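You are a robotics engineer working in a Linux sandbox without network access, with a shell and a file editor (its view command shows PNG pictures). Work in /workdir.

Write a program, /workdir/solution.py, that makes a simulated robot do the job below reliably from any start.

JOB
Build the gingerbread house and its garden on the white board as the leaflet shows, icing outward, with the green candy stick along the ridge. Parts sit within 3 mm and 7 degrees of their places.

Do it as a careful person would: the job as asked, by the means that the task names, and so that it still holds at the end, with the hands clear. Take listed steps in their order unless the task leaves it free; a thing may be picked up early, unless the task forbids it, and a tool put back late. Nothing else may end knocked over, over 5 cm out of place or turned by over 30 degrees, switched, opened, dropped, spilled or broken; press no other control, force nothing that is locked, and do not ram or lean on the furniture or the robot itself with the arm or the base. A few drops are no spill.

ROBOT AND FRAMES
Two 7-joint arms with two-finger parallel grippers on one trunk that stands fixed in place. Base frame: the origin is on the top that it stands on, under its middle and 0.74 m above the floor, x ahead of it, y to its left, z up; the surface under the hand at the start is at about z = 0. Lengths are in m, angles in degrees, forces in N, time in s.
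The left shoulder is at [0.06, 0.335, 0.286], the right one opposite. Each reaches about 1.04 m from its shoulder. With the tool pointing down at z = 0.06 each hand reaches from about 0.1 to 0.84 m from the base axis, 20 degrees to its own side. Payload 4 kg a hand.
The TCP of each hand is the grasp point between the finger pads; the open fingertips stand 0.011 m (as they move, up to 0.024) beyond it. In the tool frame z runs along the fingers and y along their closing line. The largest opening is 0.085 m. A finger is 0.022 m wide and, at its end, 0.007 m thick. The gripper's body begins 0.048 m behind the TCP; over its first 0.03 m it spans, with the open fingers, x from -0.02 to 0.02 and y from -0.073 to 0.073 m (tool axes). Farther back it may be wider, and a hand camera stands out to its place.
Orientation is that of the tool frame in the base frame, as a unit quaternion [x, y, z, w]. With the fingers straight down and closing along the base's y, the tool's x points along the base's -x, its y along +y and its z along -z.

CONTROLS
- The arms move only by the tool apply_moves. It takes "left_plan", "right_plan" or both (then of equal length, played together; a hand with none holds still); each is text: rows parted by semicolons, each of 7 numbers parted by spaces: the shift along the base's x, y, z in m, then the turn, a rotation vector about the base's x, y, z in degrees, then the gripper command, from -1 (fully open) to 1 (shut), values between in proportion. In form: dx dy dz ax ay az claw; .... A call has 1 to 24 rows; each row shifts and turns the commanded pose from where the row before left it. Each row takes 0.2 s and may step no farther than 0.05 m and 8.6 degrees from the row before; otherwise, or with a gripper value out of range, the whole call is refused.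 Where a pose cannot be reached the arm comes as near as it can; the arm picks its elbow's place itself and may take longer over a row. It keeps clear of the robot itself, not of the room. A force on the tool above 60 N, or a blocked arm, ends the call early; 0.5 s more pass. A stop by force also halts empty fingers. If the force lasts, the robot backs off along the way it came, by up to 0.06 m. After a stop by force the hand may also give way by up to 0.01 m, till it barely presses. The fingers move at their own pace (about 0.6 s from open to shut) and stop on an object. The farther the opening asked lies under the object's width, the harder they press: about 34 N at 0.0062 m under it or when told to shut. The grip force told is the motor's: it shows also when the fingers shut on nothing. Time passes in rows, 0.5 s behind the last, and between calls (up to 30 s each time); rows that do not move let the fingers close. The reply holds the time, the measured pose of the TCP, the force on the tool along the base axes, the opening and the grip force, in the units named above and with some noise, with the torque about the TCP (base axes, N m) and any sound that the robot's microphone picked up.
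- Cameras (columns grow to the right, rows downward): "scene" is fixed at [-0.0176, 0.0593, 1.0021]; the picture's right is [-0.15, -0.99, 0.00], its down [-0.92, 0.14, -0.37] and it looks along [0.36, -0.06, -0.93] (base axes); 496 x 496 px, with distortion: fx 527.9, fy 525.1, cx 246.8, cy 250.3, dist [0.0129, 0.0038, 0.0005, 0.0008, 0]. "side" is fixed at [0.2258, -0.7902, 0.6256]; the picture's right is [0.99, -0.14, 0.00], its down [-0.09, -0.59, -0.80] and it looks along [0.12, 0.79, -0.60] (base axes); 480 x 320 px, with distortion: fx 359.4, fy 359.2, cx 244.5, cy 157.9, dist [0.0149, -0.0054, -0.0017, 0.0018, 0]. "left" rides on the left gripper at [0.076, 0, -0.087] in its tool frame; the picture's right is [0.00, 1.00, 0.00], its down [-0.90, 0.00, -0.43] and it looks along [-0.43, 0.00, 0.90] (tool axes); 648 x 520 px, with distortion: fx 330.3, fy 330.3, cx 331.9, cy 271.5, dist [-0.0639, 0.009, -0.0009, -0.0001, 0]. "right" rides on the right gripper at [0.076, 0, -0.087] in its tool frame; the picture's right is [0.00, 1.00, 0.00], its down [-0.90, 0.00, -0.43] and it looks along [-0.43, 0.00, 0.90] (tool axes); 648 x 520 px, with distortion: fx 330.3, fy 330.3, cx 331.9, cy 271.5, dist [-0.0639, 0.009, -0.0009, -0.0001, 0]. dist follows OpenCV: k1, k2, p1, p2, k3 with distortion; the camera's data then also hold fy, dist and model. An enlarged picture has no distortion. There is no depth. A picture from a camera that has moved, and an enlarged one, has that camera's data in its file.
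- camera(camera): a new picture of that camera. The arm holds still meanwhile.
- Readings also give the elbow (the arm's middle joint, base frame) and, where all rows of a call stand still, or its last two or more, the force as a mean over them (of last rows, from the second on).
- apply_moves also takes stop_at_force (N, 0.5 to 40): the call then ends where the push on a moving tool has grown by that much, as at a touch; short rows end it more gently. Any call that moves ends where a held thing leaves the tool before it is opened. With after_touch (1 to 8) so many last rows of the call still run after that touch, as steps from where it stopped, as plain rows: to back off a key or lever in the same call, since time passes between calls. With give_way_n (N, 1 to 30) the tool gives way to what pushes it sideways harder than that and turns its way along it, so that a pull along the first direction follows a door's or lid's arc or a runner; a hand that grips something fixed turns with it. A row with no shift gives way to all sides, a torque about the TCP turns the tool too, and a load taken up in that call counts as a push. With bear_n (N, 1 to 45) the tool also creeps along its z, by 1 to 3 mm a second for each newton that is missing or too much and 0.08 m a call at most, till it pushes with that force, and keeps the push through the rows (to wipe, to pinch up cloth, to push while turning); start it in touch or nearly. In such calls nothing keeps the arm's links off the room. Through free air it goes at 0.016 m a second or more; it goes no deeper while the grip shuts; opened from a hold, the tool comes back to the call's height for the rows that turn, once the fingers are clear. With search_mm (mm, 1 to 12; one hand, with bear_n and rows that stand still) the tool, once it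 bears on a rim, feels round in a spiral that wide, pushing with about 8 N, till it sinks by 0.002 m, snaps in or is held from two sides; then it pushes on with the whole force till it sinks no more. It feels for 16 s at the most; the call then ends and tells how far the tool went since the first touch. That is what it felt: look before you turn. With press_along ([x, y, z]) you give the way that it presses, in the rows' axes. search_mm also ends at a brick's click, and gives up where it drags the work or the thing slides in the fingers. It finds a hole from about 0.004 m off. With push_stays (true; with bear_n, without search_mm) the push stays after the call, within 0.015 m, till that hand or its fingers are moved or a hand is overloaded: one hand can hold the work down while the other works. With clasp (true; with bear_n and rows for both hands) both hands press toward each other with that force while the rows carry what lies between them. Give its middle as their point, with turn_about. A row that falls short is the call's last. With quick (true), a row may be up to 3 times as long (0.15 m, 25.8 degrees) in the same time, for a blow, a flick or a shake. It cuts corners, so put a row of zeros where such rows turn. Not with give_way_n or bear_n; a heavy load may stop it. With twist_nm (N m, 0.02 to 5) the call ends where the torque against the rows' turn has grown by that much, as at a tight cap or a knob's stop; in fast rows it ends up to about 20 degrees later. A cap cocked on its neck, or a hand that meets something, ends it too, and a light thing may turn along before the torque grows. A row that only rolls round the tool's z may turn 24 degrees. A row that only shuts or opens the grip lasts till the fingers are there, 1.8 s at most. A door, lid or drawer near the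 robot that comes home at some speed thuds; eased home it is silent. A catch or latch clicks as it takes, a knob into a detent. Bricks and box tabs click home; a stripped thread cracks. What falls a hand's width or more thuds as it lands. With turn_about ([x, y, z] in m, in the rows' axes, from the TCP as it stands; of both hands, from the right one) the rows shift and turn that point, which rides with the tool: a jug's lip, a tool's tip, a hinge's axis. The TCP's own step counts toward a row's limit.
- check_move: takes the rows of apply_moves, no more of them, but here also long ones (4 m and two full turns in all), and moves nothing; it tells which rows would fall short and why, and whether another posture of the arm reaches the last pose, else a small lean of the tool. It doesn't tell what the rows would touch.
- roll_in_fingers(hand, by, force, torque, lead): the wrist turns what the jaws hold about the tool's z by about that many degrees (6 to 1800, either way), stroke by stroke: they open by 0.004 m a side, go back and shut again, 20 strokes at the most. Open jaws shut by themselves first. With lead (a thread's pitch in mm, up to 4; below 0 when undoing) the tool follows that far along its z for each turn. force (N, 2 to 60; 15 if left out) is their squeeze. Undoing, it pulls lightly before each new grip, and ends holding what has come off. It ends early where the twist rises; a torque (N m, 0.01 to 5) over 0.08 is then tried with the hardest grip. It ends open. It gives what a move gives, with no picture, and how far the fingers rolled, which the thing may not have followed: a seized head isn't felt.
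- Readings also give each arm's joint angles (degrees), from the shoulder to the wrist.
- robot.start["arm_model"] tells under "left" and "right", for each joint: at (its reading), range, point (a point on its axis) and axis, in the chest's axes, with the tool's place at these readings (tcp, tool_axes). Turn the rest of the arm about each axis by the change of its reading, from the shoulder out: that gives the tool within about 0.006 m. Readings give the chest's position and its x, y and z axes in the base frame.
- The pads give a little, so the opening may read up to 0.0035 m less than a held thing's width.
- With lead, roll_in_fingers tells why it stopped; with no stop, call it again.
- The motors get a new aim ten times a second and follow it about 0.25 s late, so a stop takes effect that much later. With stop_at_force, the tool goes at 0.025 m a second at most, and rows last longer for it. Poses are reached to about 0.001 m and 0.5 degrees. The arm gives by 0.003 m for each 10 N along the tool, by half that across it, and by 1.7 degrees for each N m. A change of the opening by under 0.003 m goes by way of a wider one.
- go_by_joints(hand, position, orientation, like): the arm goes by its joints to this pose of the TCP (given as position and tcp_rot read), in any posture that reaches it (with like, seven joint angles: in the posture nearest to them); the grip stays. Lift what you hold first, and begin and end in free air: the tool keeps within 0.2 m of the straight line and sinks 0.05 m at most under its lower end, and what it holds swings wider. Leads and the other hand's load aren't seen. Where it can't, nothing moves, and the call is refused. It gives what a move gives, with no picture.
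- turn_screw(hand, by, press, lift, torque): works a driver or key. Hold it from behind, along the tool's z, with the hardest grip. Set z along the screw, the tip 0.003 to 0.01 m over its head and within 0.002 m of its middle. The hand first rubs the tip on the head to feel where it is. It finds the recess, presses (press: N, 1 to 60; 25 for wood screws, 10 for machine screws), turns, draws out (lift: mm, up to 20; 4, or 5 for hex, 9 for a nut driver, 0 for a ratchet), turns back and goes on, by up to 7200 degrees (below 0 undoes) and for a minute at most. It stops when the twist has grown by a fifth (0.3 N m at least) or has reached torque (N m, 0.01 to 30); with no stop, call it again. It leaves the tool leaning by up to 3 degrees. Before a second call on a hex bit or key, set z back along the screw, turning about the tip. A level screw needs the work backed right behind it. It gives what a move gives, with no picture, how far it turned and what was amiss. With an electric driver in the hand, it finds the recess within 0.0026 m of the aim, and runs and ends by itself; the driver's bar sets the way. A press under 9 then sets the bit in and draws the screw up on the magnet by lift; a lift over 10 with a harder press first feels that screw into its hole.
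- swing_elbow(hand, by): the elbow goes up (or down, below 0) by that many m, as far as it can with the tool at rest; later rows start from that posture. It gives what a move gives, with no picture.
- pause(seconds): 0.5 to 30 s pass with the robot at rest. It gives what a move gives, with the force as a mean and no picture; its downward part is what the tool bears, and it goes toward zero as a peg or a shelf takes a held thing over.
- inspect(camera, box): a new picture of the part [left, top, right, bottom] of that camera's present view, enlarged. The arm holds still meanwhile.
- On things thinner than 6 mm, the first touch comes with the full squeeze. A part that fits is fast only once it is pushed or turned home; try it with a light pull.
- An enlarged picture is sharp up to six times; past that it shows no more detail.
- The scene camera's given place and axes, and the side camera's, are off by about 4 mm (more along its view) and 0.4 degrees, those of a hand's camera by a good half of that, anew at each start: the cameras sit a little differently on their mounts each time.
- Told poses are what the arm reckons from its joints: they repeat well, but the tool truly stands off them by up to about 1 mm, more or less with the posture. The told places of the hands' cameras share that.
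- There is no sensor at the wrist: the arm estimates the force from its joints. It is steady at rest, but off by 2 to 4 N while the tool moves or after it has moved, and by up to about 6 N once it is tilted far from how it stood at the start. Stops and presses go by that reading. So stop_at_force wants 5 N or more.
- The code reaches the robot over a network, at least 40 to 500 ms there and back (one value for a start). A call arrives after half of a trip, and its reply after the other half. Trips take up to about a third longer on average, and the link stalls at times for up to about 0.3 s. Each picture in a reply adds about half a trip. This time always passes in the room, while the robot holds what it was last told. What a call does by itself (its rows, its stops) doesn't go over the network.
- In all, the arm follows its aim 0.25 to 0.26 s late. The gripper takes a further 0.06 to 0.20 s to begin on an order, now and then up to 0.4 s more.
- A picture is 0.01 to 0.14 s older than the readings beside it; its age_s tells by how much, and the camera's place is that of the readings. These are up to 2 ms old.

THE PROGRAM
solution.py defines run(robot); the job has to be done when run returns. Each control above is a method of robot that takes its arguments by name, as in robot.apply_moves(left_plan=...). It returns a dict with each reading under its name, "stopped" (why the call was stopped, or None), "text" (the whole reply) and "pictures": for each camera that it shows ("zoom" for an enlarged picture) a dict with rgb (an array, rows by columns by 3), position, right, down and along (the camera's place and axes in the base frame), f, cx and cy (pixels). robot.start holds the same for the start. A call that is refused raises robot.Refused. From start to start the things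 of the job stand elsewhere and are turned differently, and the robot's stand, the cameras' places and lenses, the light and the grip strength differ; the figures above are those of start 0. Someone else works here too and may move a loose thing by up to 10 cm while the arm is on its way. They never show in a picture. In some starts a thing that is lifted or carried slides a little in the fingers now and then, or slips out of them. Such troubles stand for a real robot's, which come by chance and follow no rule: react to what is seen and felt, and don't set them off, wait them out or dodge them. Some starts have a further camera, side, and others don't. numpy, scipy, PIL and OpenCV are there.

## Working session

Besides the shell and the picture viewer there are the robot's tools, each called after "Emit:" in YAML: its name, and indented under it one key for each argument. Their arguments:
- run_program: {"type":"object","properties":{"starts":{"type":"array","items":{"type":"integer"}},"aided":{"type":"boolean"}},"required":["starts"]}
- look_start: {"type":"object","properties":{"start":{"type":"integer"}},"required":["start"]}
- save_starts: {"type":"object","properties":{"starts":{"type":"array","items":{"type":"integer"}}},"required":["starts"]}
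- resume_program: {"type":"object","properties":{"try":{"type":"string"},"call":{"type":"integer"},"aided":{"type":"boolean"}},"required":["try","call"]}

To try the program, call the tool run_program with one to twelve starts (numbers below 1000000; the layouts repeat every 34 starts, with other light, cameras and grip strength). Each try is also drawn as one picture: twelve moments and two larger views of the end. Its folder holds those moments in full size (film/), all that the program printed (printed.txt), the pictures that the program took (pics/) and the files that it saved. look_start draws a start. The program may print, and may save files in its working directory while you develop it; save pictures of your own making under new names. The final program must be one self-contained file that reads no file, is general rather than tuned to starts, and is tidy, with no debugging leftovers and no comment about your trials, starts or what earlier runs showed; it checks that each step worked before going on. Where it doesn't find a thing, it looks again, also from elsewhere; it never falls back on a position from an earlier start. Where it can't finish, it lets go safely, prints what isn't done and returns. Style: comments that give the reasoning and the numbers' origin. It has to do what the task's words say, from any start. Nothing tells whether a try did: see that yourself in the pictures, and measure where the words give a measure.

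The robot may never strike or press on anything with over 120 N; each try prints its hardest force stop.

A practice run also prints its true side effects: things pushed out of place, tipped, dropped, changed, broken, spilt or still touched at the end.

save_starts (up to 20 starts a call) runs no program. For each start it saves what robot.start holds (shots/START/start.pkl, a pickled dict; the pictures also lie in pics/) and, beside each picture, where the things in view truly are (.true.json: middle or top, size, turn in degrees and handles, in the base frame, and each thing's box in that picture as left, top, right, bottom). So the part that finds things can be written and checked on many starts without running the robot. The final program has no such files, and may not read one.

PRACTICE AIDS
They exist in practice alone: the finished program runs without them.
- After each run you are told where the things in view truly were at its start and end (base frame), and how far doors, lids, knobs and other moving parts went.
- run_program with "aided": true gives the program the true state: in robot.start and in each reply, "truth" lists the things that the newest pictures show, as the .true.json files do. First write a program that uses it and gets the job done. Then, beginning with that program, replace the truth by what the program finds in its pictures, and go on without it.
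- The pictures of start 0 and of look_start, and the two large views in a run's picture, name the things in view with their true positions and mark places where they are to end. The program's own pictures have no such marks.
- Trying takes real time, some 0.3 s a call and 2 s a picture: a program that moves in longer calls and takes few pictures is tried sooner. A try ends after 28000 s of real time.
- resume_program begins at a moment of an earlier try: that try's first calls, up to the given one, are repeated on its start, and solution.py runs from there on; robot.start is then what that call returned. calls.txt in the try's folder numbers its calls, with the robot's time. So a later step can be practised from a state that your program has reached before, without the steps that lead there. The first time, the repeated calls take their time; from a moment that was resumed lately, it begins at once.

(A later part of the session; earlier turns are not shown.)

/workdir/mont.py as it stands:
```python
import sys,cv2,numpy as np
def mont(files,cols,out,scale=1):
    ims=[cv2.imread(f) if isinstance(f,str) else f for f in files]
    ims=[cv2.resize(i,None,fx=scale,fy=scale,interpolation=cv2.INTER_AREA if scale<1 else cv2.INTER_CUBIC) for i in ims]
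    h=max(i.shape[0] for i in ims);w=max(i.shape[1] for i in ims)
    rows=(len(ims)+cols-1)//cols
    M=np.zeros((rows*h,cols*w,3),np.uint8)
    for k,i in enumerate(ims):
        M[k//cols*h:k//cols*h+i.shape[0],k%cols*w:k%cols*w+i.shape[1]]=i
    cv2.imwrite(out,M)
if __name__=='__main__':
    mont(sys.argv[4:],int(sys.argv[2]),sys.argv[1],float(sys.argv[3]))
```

View /workdir/v/m1.png

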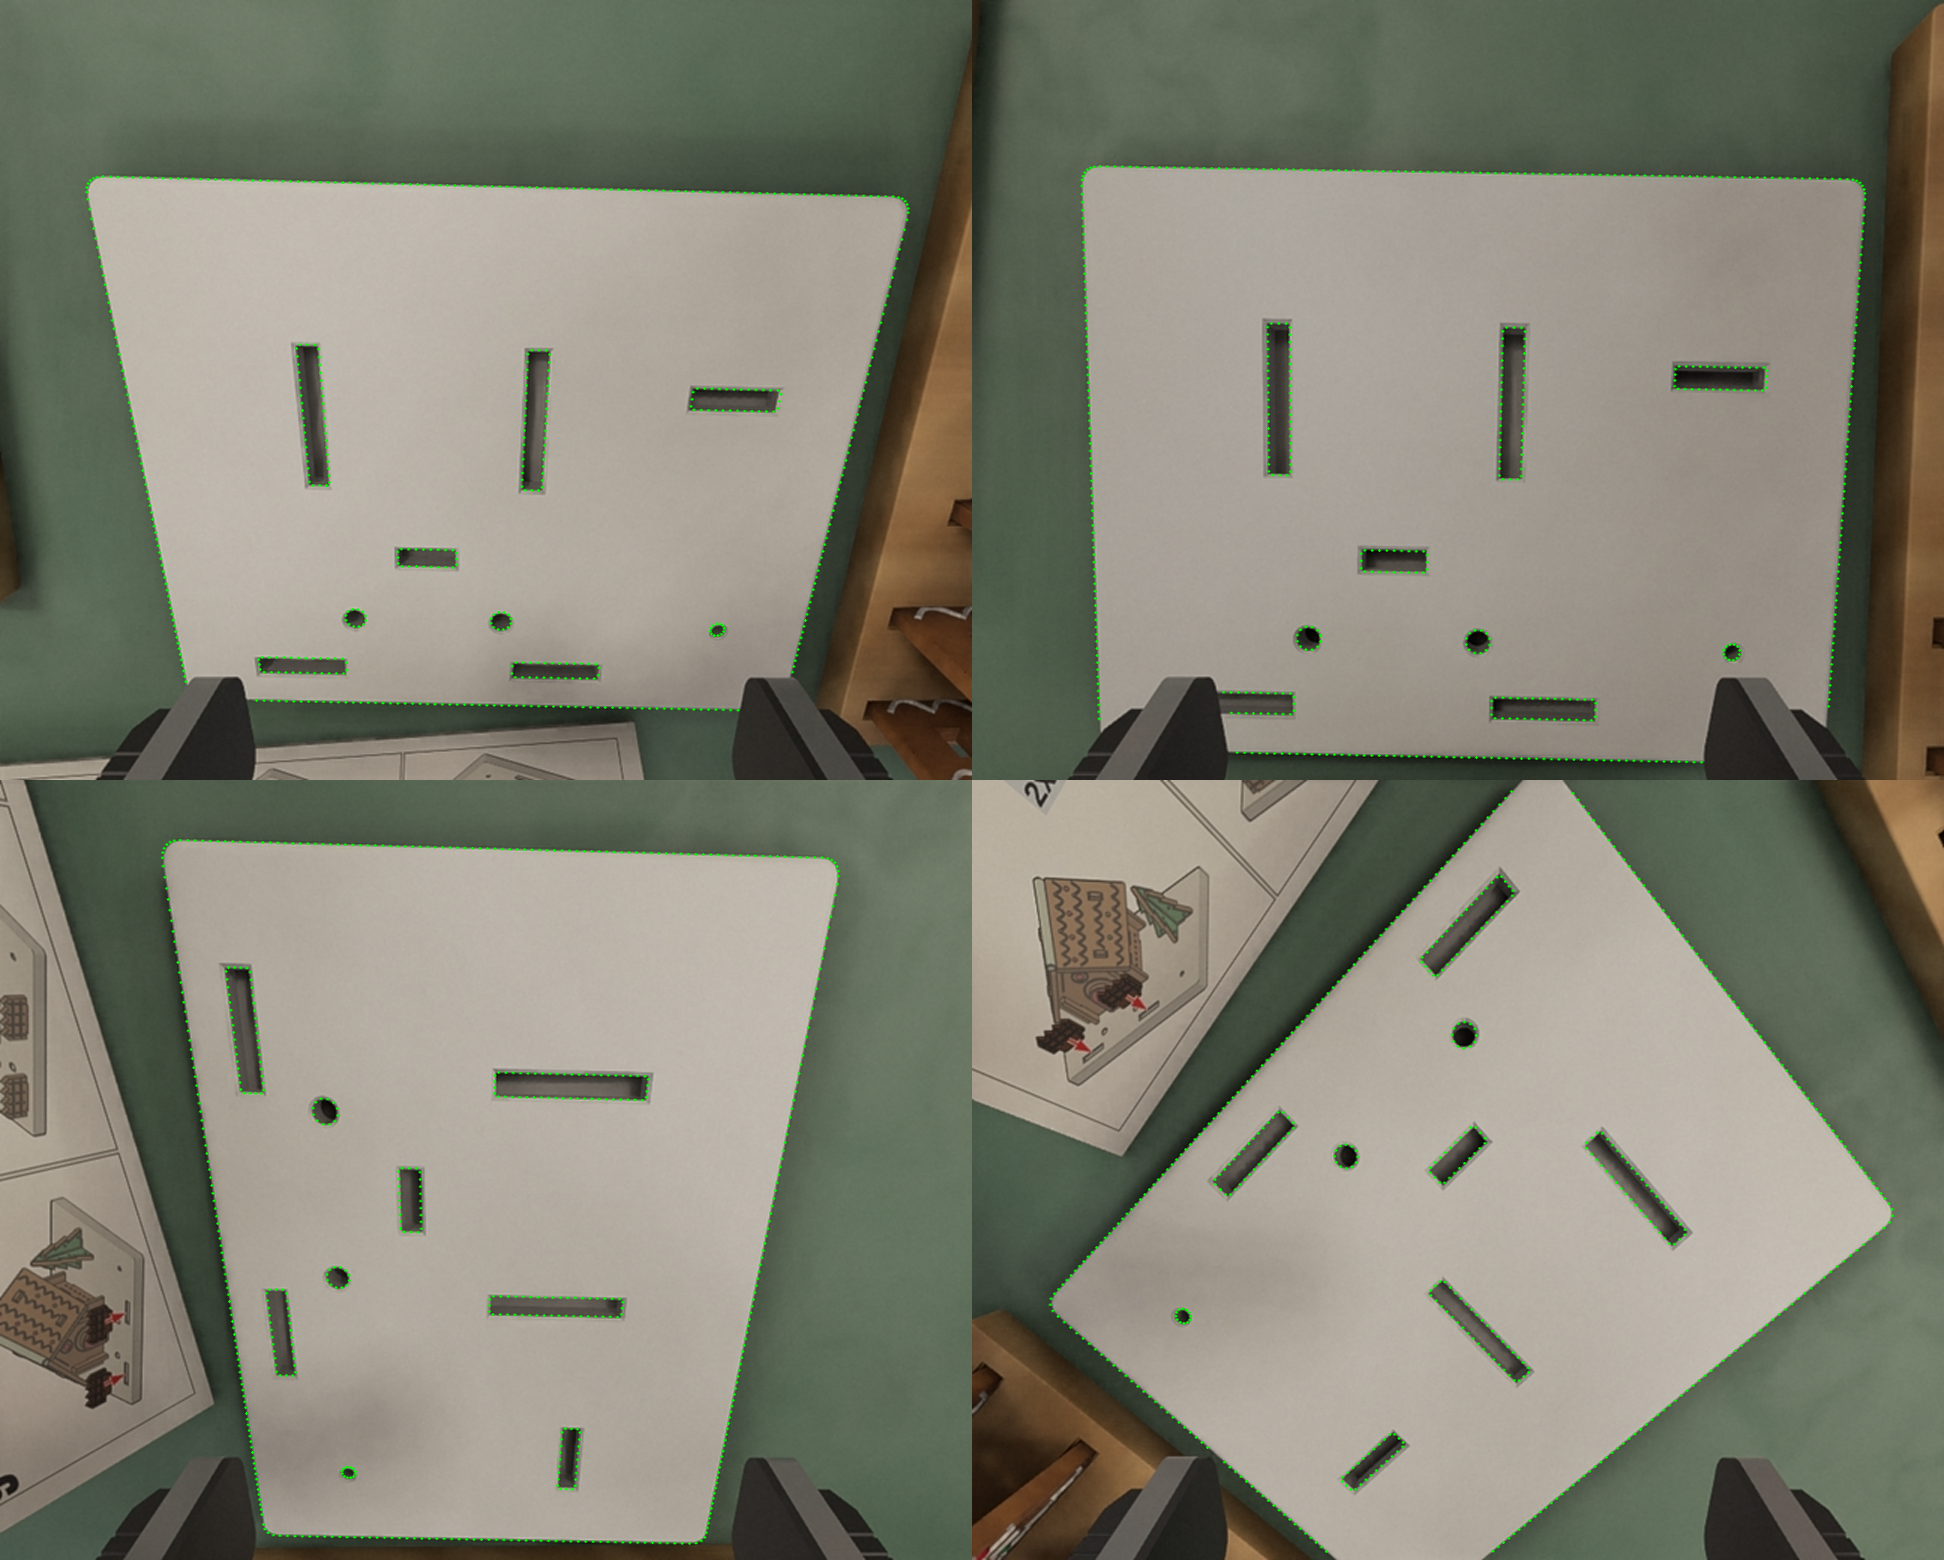

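```bash
cd /workdir && ls && ls src runs && cat dev.py && cat src/a_math.py && cat src/b_shapes.py
```

```text
__pycache__
dev.py
m2.py
m3.py
m4.py
meas.py
mont.py
pics
rb.py
runs
shots
solution.py
src
start0
t1.py
v
runs:
003_start0
004_start0
005_start0
006_start0
007_start0

src:
a_math.py
b_shapes.py
c_kin.py
d_vision.py
import glob,pickle,time,json,sys
for _f in sorted(glob.glob('/workdir/src/*.py')): exec(compile(open(_f).read(),_f,'exec'))
np.set_printoptions(precision=2,suppress=True,linewidth=200)
def overlay(fit,k=0,scale=2,flip=False):
    e=fit.edges[k]; im=cv2.resize(e.view.rgb[:,:,::-1].astype(np.uint8),None,fx=scale,fy=scale,interpolation=cv2.INTER_CUBIC)
    m,w=fit.matches[k]
    for p,ww,d in zip(e.pixels,w,e.distinct):
        c=((0,255,0) if ww>0.12 else (0,0,255)) if d else ((255,255,0) if ww>0.12 else (255,0,255))
        cv2.circle(im,tuple(np.round(((p+.5)*scale-.5)*16).astype(int)),int(8*scale),c,-1,cv2.LINE_AA,4)
    return np.ascontiguousarray(im[::-1,::-1]) if flip else im
def tool(st,h): return pose(Rotation.from_quat(st[h+'_tcp_rot']).as_matrix(),1000*np.array(st[h+'_position']))
from mont import mont
import itertools

import cv2
import numpy as np
from scipy.ndimage import gaussian_filter1d
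from scipy.spatial.transform import Rotation

HANDS = ("left", "right")


class Failed(Exception):
    """A step did not work; the text says why."""


# ---------------------------------------------------------------- poses (4 x 4, mm and degrees)

def vec(*values):
    return np.array(values, float)


def unit(v):
    return v / np.maximum(np.linalg.norm(v, axis=-1, keepdims=True), 1e-12)


def pose(rotation, position):
    T = np.eye(4)
    T[:3, :3], T[:3, 3] = rotation, position
    return T


def shift(x=0.0, y=0.0, z=0.0):
    return pose(np.eye(3), (x, y, z))


def turn(x=0.0, y=0.0, z=0.0):
    """The turn by this rotation vector."""
    return pose(cv2.Rodrigues(np.radians(vec(x, y, z)))[0], (0, 0, 0))


def flat(x, y, yaw, z=0.0):
    return shift(x, y, z) @ turn(z=yaw)


def small(six):
    return shift(*six[:3]) @ turn(*six[3:])


def inv(T):
    return pose(T[:3, :3].T, -T[:3, :3].T @ T[:3, 3])


def apply(T, points):
    return points @ T[:3, :3].T + T[:3, 3]


def step(a, b):
    """Shift and rotation vector from pose a to pose b, in the axes that both are given in."""
    return np.r_[b[:3, 3] - a[:3, 3], Rotation.from_matrix(b[:3, :3] @ a[:3, :3].T).as_rotvec(degrees=True)]


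def moved(T, six):
    """The pose T after such a step."""
    return pose(turn(*six[3:])[:3, :3] @ T[:3, :3], T[:3, 3] + six[:3])


def apart(a, b):
    """Distance and angle between two poses."""
    d = step(a, b)
    return np.linalg.norm(d[:3]), np.linalg.norm(d[3:])


def yaw_of(T):
    return np.degrees(np.arctan2(T[1, 0], T[0, 0]))


def turns_about(axis, angles):
    """One rotation matrix for each angle (radians) about the same unit axis."""
    K = np.cross(np.eye(3), axis)
    return np.eye(3) + np.sin(angles)[:, None, None] * K + (1 - np.cos(angles))[:, None, None] * (K @ K)


DOWN = turn(y=180)  # fingers straight down, closing along y, the camera on the side of -x
# ---------------------------------------------------------------- the kit
# All sizes were measured in close pictures of the parts. A plate's frame has x along it, z up from the
# line that it rests on, and its iced face looking along -y.

COLOURS = {"table": (88, 112, 86), "board": (195, 190, 180), "hole": (105, 98, 90), "wood": (170, 128, 72),
           "ginger": (130, 76, 38), "green": (40, 105, 50), "red": (160, 32, 38), "pink": (175, 135, 130),
           "white": (195, 195, 190), "yellow": (205, 160, 25), "paper": (190, 178, 155), "dark": (40, 40, 40),
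           "pad": (100, 98, 98), "robot": (185, 180, 178)}
MATERIALS = list(COLOURS)
PLATE = 3.3  # half of a plate's thickness


class Shape:
    """Flat faces for drawing, with their edges for fitting, and boxes for keeping clear of it."""

    def __init__(self):
        self.faces, self.boxes, self.marks = [], [], []

    def prism(self, loops, half, material, T=np.eye(4), front=None):
        """An outline in x and z (anticlockwise; holes after it, clockwise), this thick along y."""
        near, far = ([apply(T, np.insert(np.array(loop, float), 1, y, 1)) for loop in loops] for y in (-half, half))
        self.faces += [(near, front or material), ([loop[::-1] for loop in far], material)]
        for a, b in zip(near, far):
            self.faces += [([np.array([a[k], a[k - 1], b[k - 1], b[k]])], material) for k in range(len(a))]
        return self

    def block(self, low, high, material, T=np.eye(4)):
        loop = [(low[0], low[2]), (high[0], low[2]), (high[0], high[2]), (low[0], high[2])]
        return self.prism([loop], (high[1] - low[1]) / 2, material, T @ shift(y=(high[1] + low[1]) / 2))

    def tube(self, path, radii, material, T=np.eye(4), sides=14):
        """A round body along a path in x and z."""
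        path = np.insert(np.array(path, float), 1, 0, 1)
        across = np.cross(vec(0, 1, 0), unit(np.gradient(path, axis=0)))
        angles = np.linspace(0, 2 * np.pi, sides, endpoint=False)[:, None]
        rings = [apply(T, p + r * (np.cos(angles) * u + np.sin(angles) * vec(0, 1, 0)))
                 for p, u, r in zip(path, across, np.broadcast_to(radii, len(path)))]
        self.faces += [([rings[0][::-1]], material), ([rings[-1]], material)]
        for a, b in zip(rings, rings[1:]):
            self.faces += [([np.array([a[k - 1], a[k], b[k], b[k - 1]])], material) for k in range(sides)]
        return self

    def box(self, low, high, T=np.eye(4)):
        self.boxes.append((T @ shift(*np.add(low, high) / 2), np.subtract(high, low) / 2))
        return self

    def slabs(self, *spans):
        """Boxes of a plate's thickness, each given as half width, bottom and top."""
        for half, bottom, top in spans:
            self.box((-half, -PLATE, bottom), (half, PLATE, top))
        return self

    def finish(self):
        self.normals = np.array([unit(np.cross(f[0], np.roll(f[0], -1, 0)).sum(0)) for f, _ in self.faces])
        self.offsets = np.array([n @ f[0][0] for n, (f, _) in zip(self.normals, self.faces)])
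        self.materials = np.array([MATERIALS.index(m) for _, m in self.faces])
        found = {}
        for i, (loops, _) in enumerate(self.faces):
            for loop in loops:
                for a, b in zip(loop, np.roll(loop, -1, 0)):
                    found.setdefault(frozenset((tuple(a.round(3)), tuple(b.round(3)))), []).append((a, b, i))
        pairs = [e for e in found.values() if len(e) == 2]
        self.edges = np.array([e[0][:2] for e in pairs])
        self.edge_faces = np.array([(e[0][2], e[1][2]) for e in pairs])
        self.sharp = (self.normals[self.edge_faces[:, 0]] * self.normals[self.edge_faces[:, 1]]).sum(1) < 0.6
        self.corners = np.unique(self.edges.reshape(-1, 3), axis=0)
        self.middle = (self.corners.min(0) + self.corners.max(0)) / 2
        self.radius = np.linalg.norm(self.corners - self.middle, axis=1).max()
        return self


def mirrored(half):
    """The whole outline from its right half, given from the bottom up."""
    left = [(-x, z) for x, z in half[::-1] if x > 0]
    return list(half) + left


def arc(x, z, radius, start, end, count):
    angles = np.radians(np.linspace(start, end, count))
    return list(zip(x + radius * np.cos(angles), z + radius * np.sin(angles)))


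def rounded(x, z, radius, middle=0.0):
    """A rectangle of these half sizes with round corners."""
    return mirrored(arc(x - radius, middle - z + radius, radius, -90, 0, 4)
                    + arc(x - radius, middle + z - radius, radius, 0, 90, 4))


def tab(half):
    return [(half - 1.5, -10), (half, -8), (half, 0)]


APEX = 105.5  # the gables' peak over the board; their slopes fall at 45 degrees
SLOPE = shift(z=APEX) @ turn(y=45)  # x down the right-hand slope, z out of it


def gable(doorway):
    lug = apply(SLOPE, vec((61, 0, 0), (61, 0, 7.5), (59.5, 0, 10), (48.5, 0, 10), (47, 0, 7.5), (47, 0, 0)))
    half = [(35, 0), (36.2, 2.5), (36.2, 29.5), (43.8, 29.5), (43.8, 2.5), (45, 0), (56, 0), (56, APEX - 56)]
    half = doorway + half + [(x, z) for x, _, z in lug] + [(0, APEX)]
    shape = Shape().prism([mirrored(half)], PLATE, "ginger").slabs((56, 0, APEX - 56))
    shape.box((0, -PLATE, -66), (66, PLATE, 0), SLOPE)
    for side in (np.eye(4), turn(z=180)):
        shape.box((60, -PLATE, -30), (79, PLATE, 0), side @ SLOPE).box((47, -PLATE, 0), (61, PLATE, 10), side @ SLOPE)
    return shape.finish()


def kit():
    boughs = [(31, 0), (31, 4), (19, 24.2), (24.7, 24.2), (14, 45), (18.7, 45)]
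    wall = tab(25) + [(60, 0), (60, 59), (50, 59), (48.8, 56.5), (48.8, 29.5), (41.2, 29.5), (41.2, 56.5), (40, 59)]
    fence = tab(18) + [(28, 0), (28, 26), (21, 34), (14, 26), (7, 34), (0, 26)]
    tabbed = tab(15) + boughs + [(9.6, 62), (5, 62), (3.8, 59.5), (3.8, 31)]
    pointed = [(3.8, 31), (3.8, 2.5), (5, 0)] + boughs + [(0, 80)]
    lug_holes = [[(x - 4.2, 29), (x - 4.2, 44.4), (x + 4.2, 44.4), (x + 4.2, 29)] for x in (-45, 45)]
    hook = [(12.5 - x, z) for x, z in arc(0, 65, 12.5, 0, 180, 9)]
    ball = np.radians(np.linspace(11, 172, 11))
    return {
        "wall": Shape().prism([mirrored(wall)], PLATE, "ginger").slabs((60, 0, 59), (25, -10, 0)).finish(),
        "door gable": gable(arc(0, 28, 13, 84, 0, 6) + [(13, 0)]),
        "window gable": gable([]),
        "roof": Shape().prism([rounded(68, 45, 3, 45)] + lug_holes, PLATE, "ginger").slabs((68, 0, 90)).finish(),
        "door": Shape().prism([mirrored(tab(11) + [(16, 0)] + arc(0, 30, 16, 0, 82, 6))], PLATE, "ginger")
                       .slabs((16, 0, 38), (11, -10, 46)).finish(),
        "fence": Shape().prism([mirrored(fence)], PLATE, "ginger").slabs((28, 0, 34), (18, -10, 0)).finish(),
        "tabbed tree": Shape().prism([mirrored(tabbed)], PLATE, "ginger")
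                              .slabs((15, -10, 0), (31, 0, 14), (25, 14, 34), (19, 34, 53), (14, 53, 62)).finish(),
        "pointed tree": Shape().prism([mirrored(pointed)], PLATE, "ginger")
                               .slabs((31, 0, 14), (25, 14, 34), (19, 34, 53), (14, 53, 66), (7, 66, 80)).finish(),
        # The round parts stand on their origin. A cane's hook points along x.
        "cane": Shape().tube([(0, 0)] + hook + [(25, 59)], 4, "pink")
                       .box((-4, -4, 0), (4, 4, 70)).box((-4, -4, 59), (29, 4, 81.5)).finish(),
        "stick": Shape().tube([(0, 0), (0, 130)], 5.5, "white").box((-5.5, -5.5, 0), (5.5, 5.5, 130)).finish(),
        "lollipop": Shape().tube([(0, 0), (0, 54.3)], 2.5, "white")
                           .tube([(0, z) for z in 67 - 13 * np.cos(ball)], 13 * np.sin(ball), "yellow")
                           .box((-2.5, -2.5, 0), (2.5, 2.5, 55)).box((-12, -12, 55), (12, 12, 79)).finish(),
    }


def slab(half_x, half_y, height, radius, material):
    """A board or rack; its origin is the middle of its top."""
    shape = Shape().prism([rounded(half_x, half_y, radius)], height / 2, material, shift(z=-height / 2) @ turn(x=-90))
    return shape.box((-half_x, -half_y, -height), (half_x, half_y, 0))


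def board():
    shape = slab(130, 100, 20, 5, "board")
    slots = [(-65, 25, 3.8, 25.6), (15, 25, 3.8, 25.6), (86, 35, 15.6, 3.8), (-25, -30, 11.6, 3.8),
             (-79, -82, 18.6, 3.8), (29, -82, 18.6, 3.8)]
    loops = [[(x - a, y - b), (x + a, y - b), (x + a, y + b), (x - a, y + b)] for x, y, a, b in slots]
    loops += [arc(x, y, radius, 0, 330, 12) for x, y, radius in ((-55, -58, 4.4), (5, -58, 4.4), (95, -60, 3))]
    # The openings look dark from the foot of their 1.2 mm chamfer on.
    shape.marks = [np.insert(np.array(loop, float), 2, -1.2, 1) for loop in loops]
    return shape.finish()


SHAPES = kit()
SHAPES["board"] = board()
SHAPES["large rack"] = slab(80, 135, 22, 4, "wood").finish()
SHAPES["small rack"] = slab(75, 135, 22, 4, "wood").finish()
# The leaflet is A3 and leans back by 30 degrees on a stand; its origin is the middle of its lower edge.
SHAPES["leaflet"] = (Shape().block((-210, 0, 0), (210, 4, 297), "paper", turn(x=-30))
                     .box((-210, 0, 0), (210, 6, 297), turn(x=-30)).box((-190, 60, 0), (190, 200, 120)).finish())
REST_HEIGHT = {"board": 20, "large rack": 22, "small rack": 22, "leaflet": 0}

# Where the kit's parts stand in the racks: in a row 46 mm apart, on their shoulders or 11 mm deep.
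RACK_PLACES = {
    "large rack": [("wall", shift(0, -115)), ("wall", shift(0, -69)),
                   ("door gable", shift(0, -23, -11)), ("window gable", shift(0, 23, -11)),
                   ("roof", shift(0, 69, -11)), ("roof", shift(0, 115, -11))],
    "small rack": [("door", shift(-30, -115)), ("fence", shift(-30, -69)), ("fence", shift(-30, -23)),
                   ("tabbed tree", shift(-30, 23)), ("pointed tree", shift(-30, 69, -11)),
                   ("cane", flat(45, -51, 90, -18) @ turn(y=2.5)), ("cane", flat(45, 9, 90, -18) @ turn(y=2.5)),
                   ("stick", shift(45, 69, -18))],
}


def finger_tip(width):
    """How far the fingertips stand beyond the TCP: each finger swings on a link 57.1 mm long."""
    return np.sqrt(57.1 ** 2 - (width / 2 - 5) ** 2) - 32.5


def finger_links(width):
    """Ends (y, z) of the inner and the outer link of the finger on the +y side."""
    inner, tip = width / 2, finger_tip(width)
    elbow = (np.interp(width, (0, 25, 85), (55, 58, 61)), np.interp(width, (0, 25, 85), (-60, -66, -85)))
    return vec((inner + 8.2, tip - 43), (13.2, -75)), vec((inner + 25, tip - 49), elbow)


def finger_pads(width):
    shape, tip = Shape(), finger_tip(width)
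    outline = mirrored([(11, tip - 37.5)] + arc(6, tip - 5, 5, 0, 90, 4))
    for side in (1, -1):
        shape.prism([outline], 3.25, "pad", shift(y=side * (width / 2 + 3.25)))
    return shape.finish()


def finger_bodies(width):
    """What else of the gripper its own camera sees; drawn a little large, since it only hides things."""
    shape, inner, tip = Shape(), width / 2, finger_tip(width)
    for side in (np.eye(4), turn(z=180)):
        shape.block((-8, inner + 6.5, tip - 45), (8, inner + 14, tip - 6), "dark", side)
        shape.block((-8, inner + 6.5, tip - 56), (8, inner + 31, tip - 38), "dark", side)
        for (a, b), half in zip(finger_links(width), (19, 8)):
            along = unit(b - a)
            frame = pose(np.array([(1, 0, 0), (0, along[1], -along[0]), (0, *along)]).T, (0, *a))
            shape.block((-half, -7, -6), (half, 7, np.linalg.norm(b - a) + 6), "dark", side @ frame)
    return shape.block((-14, -25, -70), (14, 25, -45), "dark").finish()
```

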